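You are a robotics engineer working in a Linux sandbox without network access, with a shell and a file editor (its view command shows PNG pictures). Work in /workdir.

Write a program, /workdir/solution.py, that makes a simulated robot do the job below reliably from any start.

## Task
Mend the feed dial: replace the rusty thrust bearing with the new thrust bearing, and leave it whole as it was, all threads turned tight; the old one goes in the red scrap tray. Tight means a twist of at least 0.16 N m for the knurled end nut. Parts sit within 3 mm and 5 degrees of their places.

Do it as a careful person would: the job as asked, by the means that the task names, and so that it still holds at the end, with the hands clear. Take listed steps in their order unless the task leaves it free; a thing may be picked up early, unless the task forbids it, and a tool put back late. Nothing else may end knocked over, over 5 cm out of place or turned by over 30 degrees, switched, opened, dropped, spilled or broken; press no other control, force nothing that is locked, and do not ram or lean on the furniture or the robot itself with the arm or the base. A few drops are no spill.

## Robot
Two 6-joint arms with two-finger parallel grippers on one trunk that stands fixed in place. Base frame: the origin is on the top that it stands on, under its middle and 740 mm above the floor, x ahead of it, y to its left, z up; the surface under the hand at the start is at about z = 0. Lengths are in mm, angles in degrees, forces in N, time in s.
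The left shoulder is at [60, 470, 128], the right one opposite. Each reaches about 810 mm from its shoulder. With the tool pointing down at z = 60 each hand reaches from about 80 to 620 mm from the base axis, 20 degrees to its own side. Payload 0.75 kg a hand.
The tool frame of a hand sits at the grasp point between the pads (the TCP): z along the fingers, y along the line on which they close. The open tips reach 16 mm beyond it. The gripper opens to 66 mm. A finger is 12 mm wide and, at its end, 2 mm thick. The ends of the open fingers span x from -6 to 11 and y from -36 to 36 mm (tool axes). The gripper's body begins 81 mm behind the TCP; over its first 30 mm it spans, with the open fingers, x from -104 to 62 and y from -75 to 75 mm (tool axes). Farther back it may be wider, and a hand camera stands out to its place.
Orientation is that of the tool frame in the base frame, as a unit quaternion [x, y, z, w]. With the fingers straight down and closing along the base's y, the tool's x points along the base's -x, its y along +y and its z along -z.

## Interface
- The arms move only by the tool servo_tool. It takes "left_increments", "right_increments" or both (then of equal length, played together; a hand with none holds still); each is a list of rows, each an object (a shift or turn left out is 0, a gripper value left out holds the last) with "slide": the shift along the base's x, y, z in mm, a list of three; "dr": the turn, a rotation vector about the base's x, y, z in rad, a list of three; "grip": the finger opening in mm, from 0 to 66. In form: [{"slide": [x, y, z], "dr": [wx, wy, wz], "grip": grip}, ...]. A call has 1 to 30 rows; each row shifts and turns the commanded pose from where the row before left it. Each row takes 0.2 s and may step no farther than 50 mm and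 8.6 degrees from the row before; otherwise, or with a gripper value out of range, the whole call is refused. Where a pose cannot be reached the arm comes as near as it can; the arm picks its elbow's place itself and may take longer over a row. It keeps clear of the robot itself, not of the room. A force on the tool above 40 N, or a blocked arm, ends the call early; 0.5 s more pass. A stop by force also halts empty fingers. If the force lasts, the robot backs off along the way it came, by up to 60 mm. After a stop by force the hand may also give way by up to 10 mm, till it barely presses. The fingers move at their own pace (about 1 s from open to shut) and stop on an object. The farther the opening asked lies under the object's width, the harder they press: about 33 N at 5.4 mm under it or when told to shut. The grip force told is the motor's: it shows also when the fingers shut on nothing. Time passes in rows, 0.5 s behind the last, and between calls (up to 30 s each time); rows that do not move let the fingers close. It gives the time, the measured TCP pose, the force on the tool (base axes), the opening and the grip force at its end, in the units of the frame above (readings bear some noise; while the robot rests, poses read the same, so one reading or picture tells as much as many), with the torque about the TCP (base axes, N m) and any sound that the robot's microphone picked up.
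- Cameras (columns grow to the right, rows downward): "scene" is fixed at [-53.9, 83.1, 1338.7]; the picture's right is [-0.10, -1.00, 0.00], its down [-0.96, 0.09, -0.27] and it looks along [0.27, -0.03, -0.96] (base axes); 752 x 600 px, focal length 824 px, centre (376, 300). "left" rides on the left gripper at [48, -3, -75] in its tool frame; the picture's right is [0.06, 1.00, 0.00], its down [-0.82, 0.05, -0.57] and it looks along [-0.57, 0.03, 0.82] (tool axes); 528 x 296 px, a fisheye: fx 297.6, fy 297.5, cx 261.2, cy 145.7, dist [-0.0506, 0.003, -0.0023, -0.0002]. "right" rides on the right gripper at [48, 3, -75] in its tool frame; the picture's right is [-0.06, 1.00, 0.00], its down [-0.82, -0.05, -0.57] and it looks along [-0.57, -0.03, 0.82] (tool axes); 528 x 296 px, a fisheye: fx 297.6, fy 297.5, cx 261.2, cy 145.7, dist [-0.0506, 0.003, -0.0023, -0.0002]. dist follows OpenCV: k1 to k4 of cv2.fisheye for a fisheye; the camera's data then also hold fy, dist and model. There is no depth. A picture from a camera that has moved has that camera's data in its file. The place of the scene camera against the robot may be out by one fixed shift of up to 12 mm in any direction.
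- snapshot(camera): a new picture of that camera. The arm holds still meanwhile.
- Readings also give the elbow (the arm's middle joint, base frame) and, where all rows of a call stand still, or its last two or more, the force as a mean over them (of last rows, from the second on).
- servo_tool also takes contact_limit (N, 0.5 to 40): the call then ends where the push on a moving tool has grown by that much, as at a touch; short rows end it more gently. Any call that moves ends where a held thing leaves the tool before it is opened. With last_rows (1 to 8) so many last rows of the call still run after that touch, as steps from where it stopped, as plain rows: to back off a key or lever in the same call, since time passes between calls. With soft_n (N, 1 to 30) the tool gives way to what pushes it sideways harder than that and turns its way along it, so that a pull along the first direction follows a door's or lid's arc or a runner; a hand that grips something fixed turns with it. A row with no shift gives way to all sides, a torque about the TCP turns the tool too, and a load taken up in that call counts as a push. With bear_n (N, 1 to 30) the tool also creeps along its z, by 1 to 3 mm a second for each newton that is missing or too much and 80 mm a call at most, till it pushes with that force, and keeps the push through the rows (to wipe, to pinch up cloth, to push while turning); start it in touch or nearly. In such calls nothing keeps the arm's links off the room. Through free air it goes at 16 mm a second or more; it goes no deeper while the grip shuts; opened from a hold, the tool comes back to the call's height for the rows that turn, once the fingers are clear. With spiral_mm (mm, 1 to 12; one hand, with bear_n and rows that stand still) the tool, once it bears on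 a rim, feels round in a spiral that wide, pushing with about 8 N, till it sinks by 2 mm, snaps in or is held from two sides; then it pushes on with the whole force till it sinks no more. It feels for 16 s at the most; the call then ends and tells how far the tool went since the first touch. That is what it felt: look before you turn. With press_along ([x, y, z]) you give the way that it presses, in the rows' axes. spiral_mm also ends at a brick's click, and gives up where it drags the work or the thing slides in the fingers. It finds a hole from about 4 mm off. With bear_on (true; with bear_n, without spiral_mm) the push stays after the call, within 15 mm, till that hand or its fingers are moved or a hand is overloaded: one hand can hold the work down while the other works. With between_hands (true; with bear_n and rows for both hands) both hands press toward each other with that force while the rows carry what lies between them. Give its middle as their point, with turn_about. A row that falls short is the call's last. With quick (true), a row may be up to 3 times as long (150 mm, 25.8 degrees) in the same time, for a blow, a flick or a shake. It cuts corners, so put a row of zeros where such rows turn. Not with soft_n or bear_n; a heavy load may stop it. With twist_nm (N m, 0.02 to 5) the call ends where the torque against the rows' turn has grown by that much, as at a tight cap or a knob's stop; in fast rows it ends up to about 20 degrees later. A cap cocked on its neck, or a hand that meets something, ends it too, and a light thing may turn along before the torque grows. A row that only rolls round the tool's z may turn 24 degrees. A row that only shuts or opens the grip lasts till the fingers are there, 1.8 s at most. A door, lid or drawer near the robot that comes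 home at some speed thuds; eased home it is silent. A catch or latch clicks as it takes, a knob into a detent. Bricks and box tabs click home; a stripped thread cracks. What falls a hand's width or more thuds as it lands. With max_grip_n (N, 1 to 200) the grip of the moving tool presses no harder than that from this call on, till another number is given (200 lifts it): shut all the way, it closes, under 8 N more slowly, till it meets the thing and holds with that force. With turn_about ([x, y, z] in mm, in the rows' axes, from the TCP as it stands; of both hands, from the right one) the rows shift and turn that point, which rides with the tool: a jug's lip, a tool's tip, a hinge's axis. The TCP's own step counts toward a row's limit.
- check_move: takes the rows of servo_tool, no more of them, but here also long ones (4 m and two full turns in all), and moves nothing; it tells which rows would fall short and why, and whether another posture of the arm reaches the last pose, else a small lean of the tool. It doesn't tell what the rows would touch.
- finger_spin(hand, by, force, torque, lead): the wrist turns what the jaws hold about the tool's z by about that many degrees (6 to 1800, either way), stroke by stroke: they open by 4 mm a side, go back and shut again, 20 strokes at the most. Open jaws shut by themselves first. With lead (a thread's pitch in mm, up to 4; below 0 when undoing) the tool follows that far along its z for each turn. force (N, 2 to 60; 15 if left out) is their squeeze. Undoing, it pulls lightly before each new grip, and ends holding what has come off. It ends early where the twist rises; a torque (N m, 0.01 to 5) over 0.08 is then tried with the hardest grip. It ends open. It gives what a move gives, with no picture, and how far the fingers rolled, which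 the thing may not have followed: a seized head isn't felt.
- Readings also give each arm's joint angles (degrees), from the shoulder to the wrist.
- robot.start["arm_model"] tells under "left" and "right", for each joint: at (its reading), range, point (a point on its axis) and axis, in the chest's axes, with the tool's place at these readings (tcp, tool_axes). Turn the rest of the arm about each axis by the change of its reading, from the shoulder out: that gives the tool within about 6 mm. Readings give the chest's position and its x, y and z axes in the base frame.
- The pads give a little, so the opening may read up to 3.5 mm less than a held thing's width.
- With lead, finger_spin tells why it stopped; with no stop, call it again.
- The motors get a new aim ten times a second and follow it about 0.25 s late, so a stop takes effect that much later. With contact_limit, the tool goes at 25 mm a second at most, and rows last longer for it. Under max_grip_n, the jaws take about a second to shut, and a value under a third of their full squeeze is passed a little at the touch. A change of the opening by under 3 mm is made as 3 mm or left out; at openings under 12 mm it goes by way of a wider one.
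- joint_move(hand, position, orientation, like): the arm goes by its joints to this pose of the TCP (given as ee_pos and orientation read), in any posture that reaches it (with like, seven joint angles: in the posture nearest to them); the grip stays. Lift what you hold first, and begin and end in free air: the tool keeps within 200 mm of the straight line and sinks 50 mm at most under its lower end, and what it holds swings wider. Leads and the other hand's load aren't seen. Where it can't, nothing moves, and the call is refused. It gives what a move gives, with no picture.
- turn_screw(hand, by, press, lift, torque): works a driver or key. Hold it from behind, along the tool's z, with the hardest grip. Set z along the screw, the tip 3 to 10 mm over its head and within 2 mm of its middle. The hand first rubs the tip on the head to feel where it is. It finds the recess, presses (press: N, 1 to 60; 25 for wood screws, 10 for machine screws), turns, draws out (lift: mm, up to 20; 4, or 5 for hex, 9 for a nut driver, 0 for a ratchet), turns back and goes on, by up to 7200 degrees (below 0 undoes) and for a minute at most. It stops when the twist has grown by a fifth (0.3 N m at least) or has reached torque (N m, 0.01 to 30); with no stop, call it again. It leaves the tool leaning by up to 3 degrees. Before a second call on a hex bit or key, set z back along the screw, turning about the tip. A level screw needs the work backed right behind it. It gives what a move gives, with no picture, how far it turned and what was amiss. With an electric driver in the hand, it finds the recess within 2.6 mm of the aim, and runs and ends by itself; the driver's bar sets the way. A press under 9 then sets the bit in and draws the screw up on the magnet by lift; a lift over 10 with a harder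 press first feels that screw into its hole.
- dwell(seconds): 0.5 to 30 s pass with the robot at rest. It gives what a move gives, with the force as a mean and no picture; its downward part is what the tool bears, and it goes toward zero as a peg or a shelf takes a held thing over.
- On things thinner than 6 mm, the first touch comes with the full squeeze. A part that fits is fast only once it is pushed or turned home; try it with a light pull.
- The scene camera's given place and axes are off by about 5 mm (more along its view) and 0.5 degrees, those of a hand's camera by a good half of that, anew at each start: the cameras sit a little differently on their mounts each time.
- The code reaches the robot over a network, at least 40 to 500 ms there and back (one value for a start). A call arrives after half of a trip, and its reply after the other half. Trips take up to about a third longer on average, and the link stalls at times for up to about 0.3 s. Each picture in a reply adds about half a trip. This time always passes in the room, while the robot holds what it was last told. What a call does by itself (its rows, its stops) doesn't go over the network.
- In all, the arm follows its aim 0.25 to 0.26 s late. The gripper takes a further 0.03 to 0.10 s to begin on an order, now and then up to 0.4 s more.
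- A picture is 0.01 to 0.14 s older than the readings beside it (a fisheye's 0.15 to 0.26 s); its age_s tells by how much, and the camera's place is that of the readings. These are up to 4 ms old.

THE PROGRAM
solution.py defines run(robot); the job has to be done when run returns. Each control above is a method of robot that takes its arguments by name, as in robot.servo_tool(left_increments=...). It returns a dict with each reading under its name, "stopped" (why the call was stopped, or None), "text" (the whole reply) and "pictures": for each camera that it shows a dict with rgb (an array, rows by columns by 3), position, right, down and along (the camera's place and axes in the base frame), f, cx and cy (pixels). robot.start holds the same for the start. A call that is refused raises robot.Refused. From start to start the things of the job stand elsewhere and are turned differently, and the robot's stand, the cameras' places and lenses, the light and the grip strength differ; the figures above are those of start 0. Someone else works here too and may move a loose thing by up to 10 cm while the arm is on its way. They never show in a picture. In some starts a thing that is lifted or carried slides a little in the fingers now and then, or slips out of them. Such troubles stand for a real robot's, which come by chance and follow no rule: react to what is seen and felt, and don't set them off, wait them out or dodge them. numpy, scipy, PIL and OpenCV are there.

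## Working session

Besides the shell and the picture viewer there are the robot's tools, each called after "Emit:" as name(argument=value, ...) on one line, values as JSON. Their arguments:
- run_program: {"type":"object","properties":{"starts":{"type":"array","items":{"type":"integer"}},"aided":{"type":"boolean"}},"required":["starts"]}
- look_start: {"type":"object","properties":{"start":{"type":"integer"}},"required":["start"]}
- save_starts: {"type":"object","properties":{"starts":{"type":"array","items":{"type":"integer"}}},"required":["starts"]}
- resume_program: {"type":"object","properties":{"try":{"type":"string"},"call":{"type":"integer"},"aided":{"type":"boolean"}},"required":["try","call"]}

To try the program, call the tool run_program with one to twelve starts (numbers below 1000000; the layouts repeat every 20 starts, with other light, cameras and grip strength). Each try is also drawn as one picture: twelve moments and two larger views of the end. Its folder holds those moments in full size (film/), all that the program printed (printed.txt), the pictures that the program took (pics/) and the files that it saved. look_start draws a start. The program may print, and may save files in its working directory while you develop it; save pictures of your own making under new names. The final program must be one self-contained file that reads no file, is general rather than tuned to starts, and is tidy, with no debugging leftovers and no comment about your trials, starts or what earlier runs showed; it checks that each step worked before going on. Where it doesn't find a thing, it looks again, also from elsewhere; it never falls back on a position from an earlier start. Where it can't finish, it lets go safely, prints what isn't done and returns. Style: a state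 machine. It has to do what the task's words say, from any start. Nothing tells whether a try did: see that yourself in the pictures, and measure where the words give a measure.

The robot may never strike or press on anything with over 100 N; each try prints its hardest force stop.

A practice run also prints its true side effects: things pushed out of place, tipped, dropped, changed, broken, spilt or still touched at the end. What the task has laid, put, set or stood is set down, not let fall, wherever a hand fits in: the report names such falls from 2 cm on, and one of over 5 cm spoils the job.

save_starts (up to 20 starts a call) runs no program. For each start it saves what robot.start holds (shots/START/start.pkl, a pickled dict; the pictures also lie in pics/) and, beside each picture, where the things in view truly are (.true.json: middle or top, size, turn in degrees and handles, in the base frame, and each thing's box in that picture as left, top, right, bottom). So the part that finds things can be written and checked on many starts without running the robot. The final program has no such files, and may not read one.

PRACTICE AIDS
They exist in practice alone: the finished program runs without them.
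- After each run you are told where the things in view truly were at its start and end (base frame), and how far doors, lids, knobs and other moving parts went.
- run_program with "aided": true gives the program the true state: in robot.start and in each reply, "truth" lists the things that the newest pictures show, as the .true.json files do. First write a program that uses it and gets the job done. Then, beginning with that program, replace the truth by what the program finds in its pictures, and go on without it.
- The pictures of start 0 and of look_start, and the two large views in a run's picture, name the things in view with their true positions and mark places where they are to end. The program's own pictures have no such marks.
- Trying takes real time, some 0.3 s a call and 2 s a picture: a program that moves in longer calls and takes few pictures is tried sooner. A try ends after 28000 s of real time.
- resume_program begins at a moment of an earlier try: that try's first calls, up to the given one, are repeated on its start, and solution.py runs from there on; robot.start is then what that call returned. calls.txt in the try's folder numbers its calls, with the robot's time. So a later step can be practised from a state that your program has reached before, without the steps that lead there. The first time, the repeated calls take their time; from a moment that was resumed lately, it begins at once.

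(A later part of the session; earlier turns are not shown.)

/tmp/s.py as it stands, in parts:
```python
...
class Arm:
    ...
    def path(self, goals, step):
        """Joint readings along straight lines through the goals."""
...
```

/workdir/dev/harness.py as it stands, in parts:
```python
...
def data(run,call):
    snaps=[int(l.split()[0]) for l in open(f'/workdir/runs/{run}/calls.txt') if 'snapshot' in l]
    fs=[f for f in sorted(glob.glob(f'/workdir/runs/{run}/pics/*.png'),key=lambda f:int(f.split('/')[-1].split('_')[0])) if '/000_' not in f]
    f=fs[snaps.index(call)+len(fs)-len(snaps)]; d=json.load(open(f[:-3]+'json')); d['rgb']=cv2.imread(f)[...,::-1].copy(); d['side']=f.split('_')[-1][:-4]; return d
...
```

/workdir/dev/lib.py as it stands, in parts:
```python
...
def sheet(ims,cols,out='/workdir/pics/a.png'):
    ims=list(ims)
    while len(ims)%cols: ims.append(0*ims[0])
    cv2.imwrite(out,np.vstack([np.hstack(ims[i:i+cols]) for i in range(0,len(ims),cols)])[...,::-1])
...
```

```bash
cd /workdir && cat dev/harness.py dev/tr.sh dev/sum.py dev/exp.py dev/stub.sh dev/build.py dev/lib.py; ls runs/018*
```

```text
"""dev only: tracing, pickling for resume"""
import sys,time; sys.path.insert(0,'/workdir/dev')
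import lib
from lib import *
D=lambda g:np.r_[g[:3],np.degrees(g[3:])]
def notes(r): return [t for t in r['text'].split('\n') if t.strip() and not t.startswith(('left_','right_','chest','clock')) and 'allow a turn' not in t and 'stops so far' not in t]
class Rec:
    def __init__(s,robot,n=0): s.r=robot; s.start=robot.start; s.Refused=robot.Refused; s.n=n; s.last=robot.start; s.truth=robot.start.get('truth',[]); s.out=open('trace.txt','w')
    def __getattr__(s,n):
        f=getattr(s.r,n)
        def g(**k):
            r=f(**k); s.n+=1; s.last={**s.last,**r}
            if n=='snapshot': s.truth=r.get('truth',[])
            elif notes(r) or r['stopped']: T('   note',r['stopped'],[x[:160] for x in notes(r)])
            return r
        return g
R=None
def T(*a): print(f'#{R.n}',*a,file=R.out,flush=True)
class P(pickle.Pickler):
    def persistent_id(s,o): return 'robot' if isinstance(o,Rec) else None
class U(pickle.Unpickler):
    def persistent_load(s,p): return R
def near(a):
    L=R.last; return ''
def tr(name):
    key={'rusty bearing':'rusty','new bearing':'new thr','drum':'drum','lock ring':'lock ring','crank':'crank','end nut':'end nut'}[name]
    for t in R.truth:
        if key in t['name'] and 'centre' in t: return (t['centre'],t['yaw'],t['tilt'])
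def wrapm(cls,name,after):
    f=getattr(cls,name)
    def g(self,*a,**k):
        r=f(self,*a,**k); after(self,r,*a,**k); return r
    setattr(cls,name,g)
def hook():
    SH={id(v):k for k,v in vars(lib).items() if isinstance(v,Shape)}
    def learn(b,r,s): T('   learn share %.2f n %d'%(s.share,s.count),'innov',D(s.doubt@s.weight))
    wrapm(Belief,'learn',learn)
    def sight(b,s,pic,shape,guess,*a,**k):
        if s.share<.55 and pic.dist is not None and 'find_' not in sys._getframe(2).f_code.co_qualname+sys._getframe(3).f_code.co_qualname and 'sight_part' not in sys._getframe(2).f_code.co_qualname: T('   POOR',SH.get(id(shape),'whole'),'%.2f n %d'%(s.share,s.count),D(s.doubt@s.weight))
    wrapm(Belief,'sight',sight)
    def ml(a,r,p):
        q=a.pose@a.load.in_hand; T('   load',a.load.name,'in hand',a.load.in_hand[:3,3],'tilt',np.degrees(a.load.in_hand[:2,2]),'at',q[:3,3],'yaw %.1f'%yaw_of(q),'true',tr(a.load.name))
    wrapm(Arm,'measure_load',ml)
    def play(a,r,rows,**k):
        s=np.sum([x.get('slide',[0,0,0]) for x in rows],0); d=np.degrees(np.sum([x.get('dr',[0,0,0]) for x in rows],0)); L=R.last
        T(' ',a.side[0],sys._getframe(2).f_code.co_name,sys._getframe(3).f_code.co_name,len(rows),s.round(1),'rz %.0f'%d[2],'->',a.pose[:3,3].round(1),'yaw %.0f lean %.1f'%(a.yaw,lean_of(a.pose)),'F',L[a.side+'_force'],'tw %.2f w %.1f'%(-L[a.side+'_wrist_torque'][2],a.width),k or '')
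    wrapm(Arm,'play',play)
    wrapm(Bench,'sight_on_dial',lambda b,r,p,part,*a,**k:T('   on dial',part.name,r,'z %.1f yaw %.1f'%(part.on_dial[2,3],yaw_of(part.on_dial)),tr(part.name)))
    wrapm(Bench,'sight_on_table',lambda b,r,p,part,*a:T('   on table',part.name,r,part.on_table[:3,3],'%.1f'%yaw_of(part.on_table),tr(part.name)))
    wrapm(Bench,'find_on_table',lambda b,r,p,part,*a:T('   find',part.name,part.where.name,part.on_table[:3,3] if part.where is not Where.LOST else '',tr(part.name)))
    wrapm(Bench,'sight_tray',lambda b,r,p:T('   tray',r,b.tray[:2,3] if r else '',[t.get('top') for t in R.truth if 'tray' in t['name']]))
    wrapm(Bench,'sight_part',lambda b,r,p,part,*a,**k:r is None and 'find_' not in sys._getframe(2).f_code.co_name and T('   POOR',part.name))
    wrapm(Bench,'calibrate',lambda b,r,a:T('   calibrated',a.side,'dial',b.belief['dial'],tr('end nut')))
    enter=Job.enter
    def e(job,state):
        if state is not State.CHOOSE:
            T('====',state.name,job.part and job.part.name,'t',R.last['clock'])
            with open(f'job_{R.n:04d}.pkl','wb') as f: P(f).dump((job,state))
            if job.stop and job.stop(job,state): return State.DONE
        try: return enter(job,state)
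        except Exception as x: T('!!!!',repr(x)); raise
    Job.enter=e; Job.stop=None
for c in list(vars(lib).values()):
    if isinstance(c,type) and c.__module__=='builtins' and c.__name__ in vars(lib): c.__module__='lib'
def go(robot,run=None,call=0,stop=None):
    global R
    R=Rec(robot,call); hook(); Job.stop=staticmethod(stop) if stop else None
    if run is None: job,state=Job(R),State.SURVEY
    else:
        job,state=U(open(f'/workdir/runs/{run}/job_{call:04d}.pkl','rb')).load()
    t=time.process_time(); job.run(state); print('calls',R.n,'clock',R.last['clock'],'cpu %.0f'%(time.process_time()-t))
    return job
def load(run,call=None):
    fs=sorted(glob.glob(f'/workdir/runs/{run}/job_*.pkl')); f=[x for x in fs if call is None or int(x[-8:-4])<=call][-1]
    return U(open(f,'rb')).load()[0]
def data(run,call):
    snaps=[int(l.split()[0]) for l in open(f'/workdir/runs/{run}/calls.txt') if 'snapshot' in l]
    fs=[f for f in sorted(glob.glob(f'/workdir/runs/{run}/pics/*.png'),key=lambda f:int(f.split('/')[-1].split('_')[0])) if '/000_' not in f]
    f=fs[snaps.index(call)+len(fs)-len(snaps)]; d=json.load(open(f[:-3]+'json')); d['rgb']=cv2.imread(f)[...,::-1].copy(); d['side']=f.split('_')[-1][:-4]; return d
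class Replay:
    def __init__(s,d): s.d=d
    def snapshot(s,camera): return {'pictures':{camera:s.d}}
def relook(job,d):
    a=[a for a in job.bench.arms if a.side==d['side']][0]; a.robot=Replay(d); p=Picture(d)
    a.angles=a.chain.solve(p.told@inverse(a.told_mount)); return a
def calls(run,pat): return [int(l.split()[0][1:]) for l in open(f'/workdir/runs/{run}/trace.txt') if pat in l]
#!/bin/bash
# tr.sh RUN from to [grep -v pattern]
awk -v a=$2 -v b=$3 '{n=substr($1,2)+0} n>=a&&n<=b' /workdir/runs/$1/trace.txt | grep -v "${4:-learn share}" | sed -e 's/  */ /g' -e 's/\[ /[/g' -e 's/ \]/]/g' -e 's/ rz -\?0 / /' -e 's/ move / /' | cut -c1-${W:-150}
import sys,glob,re
for f in sorted(glob.glob(f'/workdir/runs/{sys.argv[1]}_start*/trace.txt')):
    L=open(f).read().split('\n'); print('##',f.split('/')[-2],'poor',sum('POOR' in l for l in L), ' '.join(l.split()[0]+':'+l.split()[2][:4]+'.'+l.split()[3][:3] for l in L if '====' in l) if len(sys.argv)>2 else '')
    for i,l in enumerate(L):
        if '!!!!' in l or 'note' in l and 'torque grew' not in l: print('  ',l[:170])
    print('   tw',[re.search(r'tw (\S+)',L[i+1]).group(1) for i,l in enumerate(L) if 'torque grew' in l])
import harness
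from harness import *
def begin(robot,run,call,at):
    harness.R=R=Rec(robot,at); hook()
    job=load(run,call)
    for a in job.bench.arms: a.take(robot.start)
    return job,R
def show(R,arm,name):
    p=arm.look(); print('  truth',tr(name),'hand',arm.pose[:3,3],'w',arm.width); return p
#!/bin/bash
# stub.sh [RUN CALL]
cat > /workdir/solution.py <<E
import sys; sys.path.insert(0,'/workdir/dev')
import harness
def run(robot):
    harness.go(robot${1:+,'$1',$2}${3:+,$3})
E
import glob,sys
parts=[open(f).read().strip('\n') for f in sorted(glob.glob('/workdir/src/*.py'))]
open(sys.argv[1] if len(sys.argv)>1 else '/workdir/solution.py','w').write('\n\n\n'.join(parts)+'\n')
import glob,pickle,sys,os,json
for f in sorted(glob.glob('/workdir/src/*.py')): exec(compile(open(f).read(),f,'exec'))
np.set_printoptions(precision=2,suppress=True,linewidth=170)
def draw(pic,items,scale=2,crop=None,text=''):
    im=cv2.resize(np.clip(pic.rgb,0,255).astype(np.uint8),None,fx=scale,fy=scale,interpolation=cv2.INTER_CUBIC)
    for px,col in items:
        for u,v in px: cv2.circle(im,(int(((u+.5)*scale-.5)*16),int(((v+.5)*scale-.5)*16)),10,col,-1,cv2.LINE_AA,4)
    if crop is not None:
        im=cv2.getRectSubPix(im,(int(crop[2]*scale),int(crop[3]*scale)),(float(crop[0]*scale),float(crop[1]*scale)))
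    cv2.putText(im,text,(3,12),0,.45,(255,255,0))
    return im
def sheet(ims,cols,out='/workdir/pics/a.png'):
    ims=list(ims)
    while len(ims)%cols: ims.append(0*ims[0])
    cv2.imwrite(out,np.vstack([np.hstack(ims[i:i+cols]) for i in range(0,len(ims),cols)])[...,::-1])
def readpose(r,h): return frame(r[h+'_ee_pos'],Rotation.from_quat(r[h+'_orientation']).as_matrix())
runs/018_start29:
calls.txt
film
film.png
job_0000.pkl
job_0014.pkl
job_0017.pkl
job_0120.pkl
job_0130.pkl
job_0152.pkl
job_0165.pkl
job_0182.pkl
job_0192.pkl
job_0216.pkl
job_0227.pkl
job_0253.pkl
job_0264.pkl
job_0268.pkl
job_0276.pkl
job_0288.pkl
job_0292.pkl
job_0299.pkl
job_0311.pkl
job_0315.pkl
job_0322.pkl
job_0334.pkl
job_0338.pkl
job_0345.pkl
job_0357.pkl
job_0361.pkl
job_0368.pkl
job_0380.pkl
job_0391.pkl
job_0401.pkl
job_0405.pkl
job_0413.pkl
job_0425.pkl
job_0429.pkl
job_0436.pkl
job_0448.pkl
job_0461.pkl
job_0502.pkl
job_0504.pkl
job_0517.pkl
job_0554.pkl
job_0558.pkl
job_0561.pkl
job_0589.pkl
job_0623.pkl
job_0627.pkl
job_0630.pkl
job_0645.pkl
job_0677.pkl
job_0681.pkl
job_0684.pkl
job_0706.pkl
job_0737.pkl
job_0761.pkl
job_0788.pkl
job_0801.pkl
job_0826.pkl
job_0842.pkl
job_0872.pkl
job_0887.pkl
job_0918.pkl
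job_0938.pkl
job_0970.pkl
job_0984.pkl
job_1013.pkl
job_1034.pkl
job_1049.pkl
job_1056.pkl
job_1079.pkl
job_1085.pkl
job_1092.pkl
job_1113.pkl
job_1119.pkl
job_1126.pkl
job_1147.pkl
job_1153.pkl
job_1160.pkl
job_1181.pkl
job_1187.pkl
job_1194.pkl
job_1215.pkl
job_1221.pkl
job_1228.pkl
job_1249.pkl
job_1255.pkl
job_1262.pkl
job_1283.pkl
job_1289.pkl
job_1296.pkl
job_1317.pkl
job_1323.pkl
job_1330.pkl
job_1351.pkl
pics
printed.txt
solution.py
trace.txt

runs/018_start35:
calls.txt
film
film.png
job_0000.pkl
job_0014.pkl
job_0017.pkl
job_0116.pkl
job_0127.pkl
job_0147.pkl
job_0158.pkl
job_0176.pkl
job_0187.pkl
job_0212.pkl
job_0223.pkl
job_0244.pkl
job_0254.pkl
job_0268.pkl
job_0300.pkl
job_0315.pkl
job_0352.pkl
job_0364.pkl
job_0399.pkl
job_0412.pkl
job_0442.pkl
job_0460.pkl
job_0483.pkl
job_0578.pkl
pics
printed.txt
solution.py
trace.txt
```

```bash
cd /workdir && W=190 dev/tr.sh 018_start35 455 600
```

```text
#455 l settle 2 [-0.9 -1. 1.] -> [186.8 108.8 21.8] yaw -90 lean 0.2 F [-1.0, 3.0, 2.7] tw 0.03 w 43.4 
#456 on table end nut True [187.47 108.8 0.] 120.1 ([186.0, 109.0, 9.0], -45.0, 0)
#457 l creep 1 [1.2 -2.7 3.6] -> [185.7 107.6 22.7] yaw -90 lean 0.3 F [-2.9, 5.2, -0.9] tw 0.05 w 43.4 
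#458 l settle 2 [1.9 0.4 0.3] -> [187.1 107.5 24.] yaw -90 lean 0.2 F [-1.8, 7.4, -1.3] tw -0.04 w 43.4 
#459 l grip seize 1 [0 0 0] -> [187.5 107.7 24.] yaw -90 lean 0.2 F [-2.1, 6.9, 0.2] tw 0.06 w 26.4 
#460 l pick_up 3 [0.9 -1.9 39.1] -> [188.2 107.1 54.5] yaw -90 lean 0.2 F [1.0, -1.2, -7.7] tw -0.00 w 26.4 
#460 ==== PUT_ON end nut t 595.4
#461 l travel 12 [170.1 -62. 139.4] rz 31 -> [360.6 42.9 198.9] yaw -60 lean 0.7 F [-10.0, 15.4, -8.7] tw 0.05 w 26.4 
#462 l travel 1 [-4.7 5.3 15.2] -> [356.6 43.8 202.3] yaw -60 lean 0.6 F [14.4, -21.6, 6.2] tw -0.01 w 26.4 
#463 load end nut in hand [1.48 -0.04 23.82] tilt [0.14 -0.15] at [355.89 45.59 179.04] yaw 150.1 true ([355.0, 44.0, 189.0], -15.0, 0)
#463 on dial crank True z 116.0 yaw -0.2 ([320.0, 14.0, 143.0], -90.0, 0)
#464 l travel 4 [-77.7 -43.9 -7.1] -> [276.6 1.2 206.2] yaw -61 lean 0.3 F [-7.3, 16.5, -7.7] tw 0.02 w 26.4 
#465 l travel 1 [4.4 1.4 -3.7] -> [282. 3.5 205.5] yaw -60 lean 0.3 F [-5.2, 8.7, -2.4] tw -0.05 w 26.4 
#466 load end nut in hand [1.38 -0.08 23.92] tilt [0.15 -0.14] at [281.69 4.78 181.38] yaw 150.2 true ([280.0, 4.0, 191.0], -15.0, 0)
#466 on dial crank True z 116.0 yaw -0.1 ([320.0, 14.0, 143.0], -90.0, 0)
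#467 l travel 3 [36.4 22.3 11.1] -> [320.9 23.8 203.3] yaw -60 lean 0.2 F [13.0, -22.8, 7.1] tw -0.06 w 26.4 
#468 l travel 1 [-0.9 -3.5 -17.3] rz -1 -> [319.2 21.3 184.8] yaw -60 lean 0.4 F [12.7, -21.2, 5.2] tw -0.02 w 26.4 
#469 l settle 2 [1.4 -0.4 -2.3] -> [319.5 20.5 184.5] yaw -61 lean 0.3 F [10.0, -16.6, 3.4] tw 0.01 w 26.4 
#470 l settle 2 [2.3 -0.4 -13.9] -> [320.3 20.3 182.2] yaw -60 lean 0.2 F [2.4, -4.5, 3.8] tw 0.01 w 26.4 
#471 load end nut in hand [1.44 0.05 23.41] tilt [2.4 0.16] at [319.83 21.61 158.81] yaw 149.8 true ([319.0, 21.0, 168.0], -15.0, 1)
#472 l settle 2 [0.6 -0.7 -3.] -> [321.1 20.9 178.2] yaw -60 lean 1.9 F [-10.1, 17.3, -6.9] tw 0.03 w 26.4 
#473 l settle 2 [0.1 -0.9 -2.3] -> [322.8 20.2 176.4] yaw -60 lean 2.5 F [-8.9, 17.1, -7.3] tw 0.04 w 26.4 
#474 l settle 2 [-2.5 0.6 8.4] -> [321.5 18.9 174.2] yaw -60 lean 2.4 F [10.9, -20.3, 4.4] tw -0.04 w 26.4 
#475 l settle 2 [-0.2 0.7 0.9] -> [321.1 19.8 172.9] yaw -60 lean 2.5 F [12.8, -22.1, 4.6] tw -0.01 w 26.4 
#476 l settle 2 [0.8 0.1 4.6] -> [321.6 20.4 176.7] yaw -60 lean 2.3 F [1.2, 0.0, -7.0] tw 0.05 w 26.4 
#477 l settle 2 [-0.3 -0.5 -1.1] -> [321.6 20.2 178.3] yaw -60 lean 2.3 F [1.3, -2.1, -4.2] tw -0.03 w 26.4 
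#478 l creep 2 [-0.5 -0.1 -6.5] -> [321.6 20. 170.2] yaw -60 lean 2.3 F [12.8, -23.1, 5.4] tw -0.06 w 26.4 
#479 l creep 2 [-0.3 -0.2 -4.] -> [321.2 19.7 169.8] yaw -60 lean 2.2 F [5.1, -8.0, -1.2] tw -0.01 w 26.4 
#480 l creep 2 [0.1 0.1 -4.] -> [321. 19.7 166.1] yaw -60 lean 2.3 F [9.3, -17.6, 4.4] tw -0.03 w 26.4 
#481 l grip release 1 [0 0 0] -> [321. 19.5 165.5] yaw -60 lean 2.3 F [10.9, -17.2, 3.9] tw 0.01 w 37.4 
#482 l creep 5 [0.5 -1.1 8.6] -> [320.5 20.2 183.5] yaw -60 lean 2.2 F [-7.3, 13.8, -5.7] tw 0.02 w 37.4 
#483 on dial end nut True z 142.6 yaw 149.7 ([320.0, 20.0, 151.0], -15.0, 0)
#483 ==== TIGHTEN end nut t 619.6
#484 l grip approach 1 [0 0 0] -> [320.7 20. 181.3] yaw -60 lean 2.4 F [2.0, -5.3, 0.5] tw 0.01 w 43.4 
#485 l travel 4 [-36.2 64.6 36.5] -> [282.5 82.1 213.8] yaw -60 lean 0.4 F [8.2, -15.0, 5.2] tw -0.07 w 43.4 
#486 l travel 1 [4.2 1.4 -3.8] -> [285.9 83.2 210.6] yaw -60 lean 0.3 F [8.0, -15.0, 4.8] tw 0.01 w 43.4 
#487 on dial crank True z 116.0 yaw 0.0 ([320.0, 14.0, 143.0], -90.0, 0)
#487 on dial end nut True z 141.7 yaw 149.7 ([320.0, 20.0, 151.0], -15.0, 0)
#488 l travel 4 [33.1 -61.6 -15.2] -> [322. 23.6 201.1] yaw -60 lean 0.5 F [-8.8, 15.1, -7.5] tw 0.02 w 43.4 
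#489 l travel 1 [-3.8 -1.7 -2.1] -> [320.7 20.2 186.8] yaw -60 lean 0.4 F [13.0, -22.1, 6.3] tw -0.01 w 43.4 
#490 l grip approach 1 [0 0 0] -> [320.3 20.5 187.2] yaw -60 lean 0.3 F [12.7, -20.9, 6.7] tw 0.01 w 37.4 
#491 l settle 2 [0.7 1. 2.1] -> [320.5 21. 189.6] yaw -60 lean 0.1 F [12.4, -21.5, 6.0] tw -0.00 w 37.4 
#492 l creep 4 [0.1 0.3 -14.9] -> [319.1 22.6 176.2] yaw -60 lean 0.1 F [9.5, -16.5, 3.5] tw -0.06 w 37.4 
#493 l creep 3 [1.7 -1.9 -23.3] -> [320. 22.1 163.2] yaw -60 lean 0.1 F [3.1, -7.6, 3.9] tw -0.00 w 37.4 
#494 l grip take_nut 1 [0 0 0] -> [320. 22.1 163.1] yaw -60 lean 0.1 F [4.4, -7.9, 4.7] tw 0.02 w 37.4 
#495 l take_nut 1 [0.2 -0.4 6.6] -> [319.8 22.5 167.4] yaw -60 lean 0.1 F [-6.9, 12.5, -5.2] tw 0.03 w 37.4 
#496 l roll take_nut 7 [0 0 0] rz 150 -> [318.5 21.4 170.6] yaw 89 lean 2.8 F [-3.5, 4.0, -0.4] tw -0.00 w 37.4 
#497 on dial end nut True z 142.0 yaw 149.7 ([320.0, 20.0, 151.0], -15.0, 0)
#498 l settle 2 [1.3 1.9 0.5] -> [320.4 21.3 159.] yaw 90 lean 1.6 F [11.5, -20.7, 4.2] tw -0.06 w 37.4 
#499 l settle 2 [-0.3 1.2 4.9] -> [320.5 22.8 162.8] yaw 90 lean 0.2 F [9.5, -16.7, 2.6] tw -0.04 w 37.4 
#500 l settle 2 [-0.1 -0.5 4.4] -> [320.3 23.5 164.1] yaw 90 lean 0.3 F [1.6, -3.1, -5.5] tw 0.01 w 37.4 
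#501 l grip take_nut 1 [0 0 0] -> [320.5 23.5 164.7] yaw 90 lean 0.3 F [-0.5, 0.0, 0.0] tw 0.03 w 26.4 
#502 l roll turn_nut 30 [0 0 0] rz -299 -> [319.3 23.8 161.6] yaw 150 lean 3.1 F [-0.3, -1.4, 10.1] tw -0.07 w 26.6 {'twist_nm': 0.22, 'bear_n': 3, 'press_along': [0, 0, -1]}
#503 l grip take_nut 1 [0 0 0] -> [319.8 24.1 156.1] yaw 150 lean 2.5 F [0.1, -1.0, 4.0] tw -0.02 w 36.6 
#504 l take_nut 1 [0.2 -0.3 5.3] -> [319.5 24.9 156.8] yaw 150 lean 2.2 F [-7.3, 13.3, -4.6] tw -0.01 w 36.6 
#505 l roll take_nut 13 [0 0 0] rz 300 -> [319.8 24.4 157.5] yaw 90 lean 1.7 F [-6.5, 12.4, -3.9] tw 0.01 w 36.6 
#506 on dial end nut True z 140.9 yaw 0.0 ([320.0, 20.0, 150.0], 44.0, 0)
#507 l settle 2 [1. -1.6 0.9] -> [321.8 23.1 158.1] yaw 90 lean 0.1 F [-7.9, 14.6, -4.4] tw -0.00 w 36.6 
#508 l settle 2 [-1.9 -0.6 4.7] -> [321. 23.5 161.7] yaw 90 lean 0.2 F [-7.2, 13.7, -5.5] tw -0.01 w 36.6 
#509 l settle 2 [-0.8 -0.6 1.8] -> [321.1 22.8 165.3] yaw 90 lean 0.2 F [-7.6, 15.3, -4.9] tw -0.01 w 36.6 
#510 l settle 2 [-2.1 0.8 8.1] -> [319.9 21.8 166.] yaw 90 lean 0.2 F [7.8, -13.9, 3.8] tw -0.02 w 36.6 
#511 l settle 2 [0.7 1.1 -1.6] -> [319.7 22.2 161.4] yaw 90 lean 0.3 F [8.5, -13.2, 2.8] tw 0.03 w 36.6 
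#512 l settle 2 [0.5 -0. 4.7] -> [319.2 23. 162.1] yaw 90 lean 0.5 F [2.9, -4.2, -3.3] tw -0.02 w 36.6 
#513 l grip take_nut 1 [0 0 0] -> [320.7 23.6 161.8] yaw 90 lean 0.5 F [4.3, -8.7, -1.0] tw 0.03 w 26.4 
#514 l roll turn_nut 30 [0 0 0] rz -299 -> [319.9 23.6 159.1] yaw 151 lean 3.0 F [-0.2, 2.3, 11.9] tw -0.09 w 26.4 {'twist_nm': 0.22, 'bear_n': 3, 'press_along': [0, 0, -1]}
#515 l grip take_nut 1 [0 0 0] -> [319.5 24.3 149.3] yaw 150 lean 2.1 F [1.2, -0.4, 4.0] tw -0.06 w 36.4 
#516 l take_nut 1 [0.2 -0.3 5.3] -> [319.1 24.6 150.3] yaw 150 lean 1.8 F [-8.1, 14.3, -3.9] tw -0.02 w 36.4 
#517 l roll take_nut 13 [0 0 0] rz 299 -> [317.5 23.6 150.6] yaw 90 lean 1.4 F [-8.1, 14.3, -3.9] tw 0.04 w 36.4 
#518 on dial end nut True z 140.2 yaw 0.0 ([320.0, 20.0, 149.0], 105.0, 0)
#519 l settle 2 [2.7 -0.9 5.4] -> [319.8 22.4 155.5] yaw 90 lean 0.1 F [-8.5, 15.3, -4.9] tw 0.02 w 36.4 
#520 l settle 2 [0.2 0.3 6.2] -> [319.9 22.4 160.4] yaw 90 lean 0.2 F [-8.5, 14.3, -4.9] tw -0.00 w 36.4 
#521 l settle 2 [-0.3 1.1 14.] -> [320.8 22.2 164.7] yaw 90 lean 0.1 F [11.1, -19.2, 4.2] tw -0.01 w 36.4 
#522 l settle 2 [-0.8 0.9 -3.8] -> [320.6 22.6 161.4] yaw 90 lean 0.2 F [10.3, -20.0, 4.6] tw -0.04 w 36.4 
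#523 l grip take_nut 1 [0 0 0] -> [320.7 22.6 161.4] yaw 90 lean 0.2 F [3.0, -4.5, 0.5] tw -0.03 w 26.2 
#524 l roll turn_nut 30 [0 0 0] rz -299 -> [320.5 23.1 158.8] yaw 150 lean 2.9 F [0.9, -2.3, 10.5] tw -0.03 w 26.5 {'twist_nm': 0.22, 'bear_n': 3, 'press_along': [0, 0, -1]}
#525 l grip take_nut 1 [0 0 0] -> [320.5 23.7 150.8] yaw 150 lean 2.1 F [-2.1, 5.3, -0.1] tw -0.03 w 36.4 
#526 l take_nut 1 [0.2 -0.3 5.3] -> [319.6 25. 153.] yaw 150 lean 1.8 F [-8.2, 13.6, -4.5] tw -0.01 w 36.4 
#527 l roll take_nut 13 [0 0 0] rz 300 -> [320.4 24.7 153.8] yaw 90 lean 1.2 F [-7.5, 13.8, -4.8] tw -0.00 w 36.4 
#528 on dial end nut True z 139.2 yaw 0.0 ([320.0, 20.0, 148.0], 164.0, 0)
#529 l settle 2 [0.3 -2. 2.2] -> [320.4 22.3 155.9] yaw 90 lean 0.3 F [-8.6, 15.0, -4.9] tw 0.01 w 36.4 
#530 l settle 2 [-0.7 1.1 16.8] -> [320.3 22.4 163.5] yaw 90 lean 0.2 F [-2.6, 3.7, -5.8] tw -0.00 w 36.4 
#531 l grip take_nut 1 [0 0 0] -> [320.4 22.7 163.5] yaw 90 lean 0.3 F [5.2, -9.4, 1.0] tw 0.04 w 26.3 
#532 l roll turn_nut 30 [0 0 0] rz -299 -> [320.4 23.4 161.1] yaw 151 lean 2.7 F [-4.5, 8.1, 8.1] tw -0.03 w 26.5 {'twist_nm': 0.22, 'bear_n': 3, 'press_along': [0, 0, -1]}
#533 l grip take_nut 1 [0 0 0] -> [320.5 23.5 151.3] yaw 151 lean 1.8 F [-5.7, 10.9, -2.6] tw 0.03 w 36.5 
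#534 l take_nut 1 [0.2 -0.3 5.3] -> [320.6 23.5 155.3] yaw 151 lean 1.7 F [-8.3, 15.5, -4.4] tw 0.01 w 36.5 
#535 l roll take_nut 13 [0 0 0] rz 299 -> [320.3 23.2 154.7] yaw 90 lean 1.2 F [-5.8, 9.6, -2.4] tw -0.03 w 36.5 
#536 on dial end nut True z 138.1 yaw -0.0 ([320.0, 20.0, 147.0], -136.0, 0)
#537 l settle 2 [-0. -0.7 0.6] -> [319.4 22. 155.2] yaw 90 lean 0.3 F [-9.0, 14.9, -5.1] tw -0.04 w 36.5 
#538 l settle 2 [0.7 1.7 16.5] -> [320.6 22.4 161.5] yaw 90 lean 0.1 F [-2.2, 3.4, -4.7] tw -0.00 w 36.5 
#539 l grip take_nut 1 [0 0 0] -> [320.5 22.4 161.8] yaw 90 lean 0.1 F [-2.5, 4.4, 0.4] tw -0.00 w 26.2 
#540 l roll turn_nut 30 [0 0 0] rz -299 -> [320.5 23.1 159.5] yaw 151 lean 2.6 F [-6.8, 12.0, 7.6] tw -0.00 w 26.5 {'twist_nm': 0.22, 'bear_n': 3, 'press_along': [0, 0, -1]}
#541 l grip take_nut 1 [0 0 0] -> [320.9 22.8 149.6] yaw 151 lean 1.7 F [-4.9, 9.0, -2.0] tw 0.03 w 36.5 
#542 l take_nut 1 [0.2 -0.3 5.3] -> [320.7 23.8 150.9] yaw 151 lean 1.5 F [-6.3, 11.1, -4.4] tw -0.01 w 36.5 
#543 l roll take_nut 13 [0 0 0] rz 299 -> [321.4 23.6 153.3] yaw 90 lean 1.2 F [-8.1, 13.9, -4.0] tw 0.04 w 36.5 
#544 on dial end nut True z 137.2 yaw 0.0 ([320.0, 20.0, 146.0], -76.0, 0)
#545 l settle 2 [-0.8 -1.2 0.7] -> [321. 21.5 153.5] yaw 90 lean 0.3 F [-8.4, 14.5, -5.1] tw 0.03 w 36.5 
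#546 l settle 2 [-1.2 1.8 17.2] -> [320. 22.4 155.4] yaw 90 lean 0.6 F [2.0, -4.1, -4.7] tw -0.01 w 36.5 
#547 l settle 2 [-0. 0.3 3.8] -> [319.3 22.2 161.5] yaw 90 lean 0.3 F [3.0, -7.0, -4.0] tw -0.03 w 36.5 
#548 l settle 2 [1. 1.3 -3.6] -> [320.2 23.3 161.2] yaw 90 lean 0.2 F [10.2, -18.4, 3.6] tw -0.00 w 36.5 
#549 l grip take_nut 1 [0 0 0] -> [320.5 23.4 161.2] yaw 90 lean 0.2 F [3.7, -7.7, 1.2] tw -0.03 w 26.4 
#550 l roll turn_nut 30 [0 0 0] rz -299 -> [320.1 23.7 158.2] yaw 151 lean 3.3 F [-4.8, 7.7, 7.2] tw -0.06 w 26.6 {'twist_nm': 0.22, 'bear_n': 3, 'press_along': [0, 0, -1]}
#551 l grip take_nut 1 [0 0 0] -> [319.6 24.4 150.8] yaw 150 lean 2.4 F [0.7, -0.5, 3.1] tw 0.02 w 36.6 
#552 l take_nut 1 [0.2 -0.3 5.3] -> [318.8 25.9 151.6] yaw 150 lean 2.2 F [-7.8, 13.8, -4.2] tw 0.01 w 36.6 
#553 l roll take_nut 13 [0 0 0] rz 299 -> [319.7 25.9 152.9] yaw 90 lean 1.5 F [-5.2, 8.7, -2.0] tw 0.02 w 36.6 
#554 on dial end nut True z 136.1 yaw 0.0 ([320.0, 20.0, 145.0], -15.0, 0)
#555 l settle 2 [0.6 -2.9 0.2] -> [319.8 22.7 152.] yaw 90 lean 0.3 F [-9.5, 14.2, -4.5] tw -0.01 w 36.6 
#556 l settle 2 [-0.2 0.8 17.5] -> [320.1 22.6 160.5] yaw 90 lean 0.3 F [-2.1, 4.7, -5.0] tw 0.02 w 36.6 
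#557 l grip take_nut 1 [0 0 0] -> [320.6 22.8 160.6] yaw 90 lean 0.2 F [-2.6, 2.9, -0.2] tw 0.02 w 26.2 
#558 l roll turn_nut 30 [0 0 0] rz -299 -> [320.5 23.4 157.9] yaw 151 lean 3.0 F [-6.1, 10.6, 6.5] tw -0.05 w 26.6 {'twist_nm': 0.22, 'bear_n': 3, 'press_along': [0, 0, -1]}
#559 l grip take_nut 1 [0 0 0] -> [320.7 23.2 147.9] yaw 151 lean 2.1 F [-4.0, 7.9, 0.1] tw -0.01 w 36.6 
#560 l take_nut 1 [0.2 -0.3 5.3] -> [320.1 24.5 150.8] yaw 151 lean 1.8 F [-7.3, 13.5, -3.9] tw -0.00 w 36.6 
#561 l roll take_nut 13 [0 0 0] rz 299 -> [320. 24.4 151.1] yaw 90 lean 1.4 F [-7.0, 12.6, -2.7] tw -0.02 w 36.6 
#562 on dial end nut True z 134.8 yaw 0.0 ([320.0, 20.0, 144.0], 44.0, 0)
#563 l settle 2 [0.4 -1.6 0.8] -> [320.8 23.2 151.8] yaw 90 lean 0.3 F [-6.8, 15.1, -4.6] tw -0.01 w 36.6 
#564 l settle 2 [-1.4 0.3 16.5] -> [320.4 21.6 157.1] yaw 90 lean 0.2 F [0.3, 0.7, -5.0] tw 0.05 w 36.6 
#565 l settle 2 [-0.5 2.7 -2.] -> [319.9 22.6 157.1] yaw 90 lean 0.3 F [4.4, -6.6, -2.0] tw -0.00 w 36.6 
#566 l grip take_nut 1 [0 0 0] -> [320.4 22.6 157.1] yaw 90 lean 0.2 F [10.1, -18.2, 4.1] tw -0.02 w 26.2 
#567 note stopped in row 9 (left hand): the torque grew by the amount asked; the commanded pose is now the measured one ['stopped in row 9 (left hand): the torque grew by the amount asked; t
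#567 l roll turn_nut 30 [0 0 0] rz -299 -> [320.3 22.6 156.] yaw 15 lean 2.2 F [4.1, -6.2, 4.2] tw 0.36 w 26.4 {'twist_nm': 0.22, 'bear_n': 3, 'press_along': [0, 0, -1]}
#568 l grip take_nut 1 [0 0 0] -> [320.5 22.1 155.5] yaw 15 lean 2.4 F [5.4, -8.2, 3.8] tw -0.02 w 36.4 
#569 l take_nut 1 [0.1 -0.3 5.3] -> [319.7 22.3 158.4] yaw 17 lean 2.0 F [-4.7, 8.6, -4.2] tw 0.05 w 36.4 
#570 l roll take_nut 4 [0 0 0] rz 73 -> [321.4 24.1 164.6] yaw 91 lean 2.7 F [-6.5, 15.5, -4.8] tw -0.02 w 36.4 
#571 on dial end nut True z 134.8 yaw 0.0 ([320.0, 20.0, 144.0], -30.0, 0)
#572 l settle 2 [-0.4 -1.3 -10.1] -> [319.6 21.3 154.7] yaw 90 lean 0.4 F [-8.2, 15.4, -4.5] tw -0.00 w 36.4 
#573 l settle 2 [-0.3 2.4 11.7] -> [319.7 21.6 154.7] yaw 91 lean 0.5 F [4.3, -8.7, -0.7] tw 0.03 w 36.4 
#574 l settle 2 [0.3 1. 2.5] -> [319.8 22.8 156.8] yaw 91 lean 0.3 F [11.2, -20.7, 4.5] tw -0.00 w 36.4 
#575 l grip take_nut 1 [0 0 0] -> [320.9 23.2 156.8] yaw 91 lean 0.1 F [11.2, -20.3, 2.6] tw -0.03 w 27.0 
#576 note stopped in row 3 (left hand): the torque grew by the amount asked; the commanded pose is now the measured one ['stopped in row 3 (left hand): the torque grew by the amount asked; t
#576 l roll turn_nut 20 [0 0 0] rz -60 -> [320.9 23.3 156.9] yaw 88 lean 0.2 F [-6.5, 12.9, -2.2] tw 0.35 w 27.0 {'twist_nm': 0.22, 'bear_n': 3, 'press_along': [0, 0, -1]}
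#577 l grip withdraw 1 [0 0 0] -> [320.8 22.7 156.1] yaw 88 lean 0.4 F [6.3, -10.3, 3.7] tw -0.00 w 37.0 
#578 l creep 5 [0.3 -0.6 15.3] -> [320.9 22. 175.6] yaw 90 lean 0.1 F [-8.6, 15.5, -5.6] tw -0.01 w 37.0 
#578 ==== INSPECT end nut t 768.8
#579 l travel 20 [-56. 67.5 42.1] rz -140 -> [265.7 87.2 210.9] yaw -49 lean 1.7 F [8.0, -14.7, 4.1] tw -0.03 w 37.0 
#580 l travel 1 [-0.2 -0. -0.7] rz -1 -> [265.5 87.6 210.5] yaw -50 lean 0.1 F [7.5, -12.8, 4.1] tw -0.03 w 37.0 
#581 on dial crank True z 116.0 yaw -28.3 ([315.0, 17.0, 143.0], -144.0, 0)
#581 on dial end nut True z 134.5 yaw 0.0 ([320.0, 20.0, 144.0], -32.0, 0)
#582 l travel 14 [-33.4 347.9 112.3] rz 11 -> [229.3 432. 331.5] yaw -40 lean 1.1 F [1.0, -0.3, -5.4] tw -0.06 w 37.0 
#583 l travel 1 [0.9 -2.5 -13.8] -> [230. 430.1 321.6] yaw -40 lean 0.4 F [5.6, 0.0, 6.1] tw 0.04 w 37.0 
```

```bash
cd /workdir && ls runs/018_start35/pics | tail -20; cat runs/018_start35/printed.txt | tail -20; cat > dev/t30.py <<'E'
import sys; sys.path.insert(0,'/workdir/dev')
from harness import *
run=sys.argv[1]
ims=[]
for c in map(int,sys.argv[2:]):
    d=data(run,c); im=np.ascontiguousarray(d['rgb']); cv2.putText(im,str(c),(3,14),0,.5,(255,255,0)); 
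    if im.shape[0]!=296: im=cv2.resize(im,(528,296))
    ims.append(im)
sheet(ims,3)
E
python dev/t30.py 018_start35 497 506 518 528 536 544 554 562 571
```

```text
545_left.json
545_left.png
555_left.json
555_left.png
567_left.json
567_left.png
578_left.json
578_left.png
586_left.json
586_left.png
594_left.json
594_left.png
605_left.json
605_left.png
613_left.json
613_left.png
623_left.json
623_left.png
633_left.json
633_left.png
The feed dial has its new bearing, the nut is tight, and the old bearing is in the tray.
calls 583 clock 779.3 cpu 36
```

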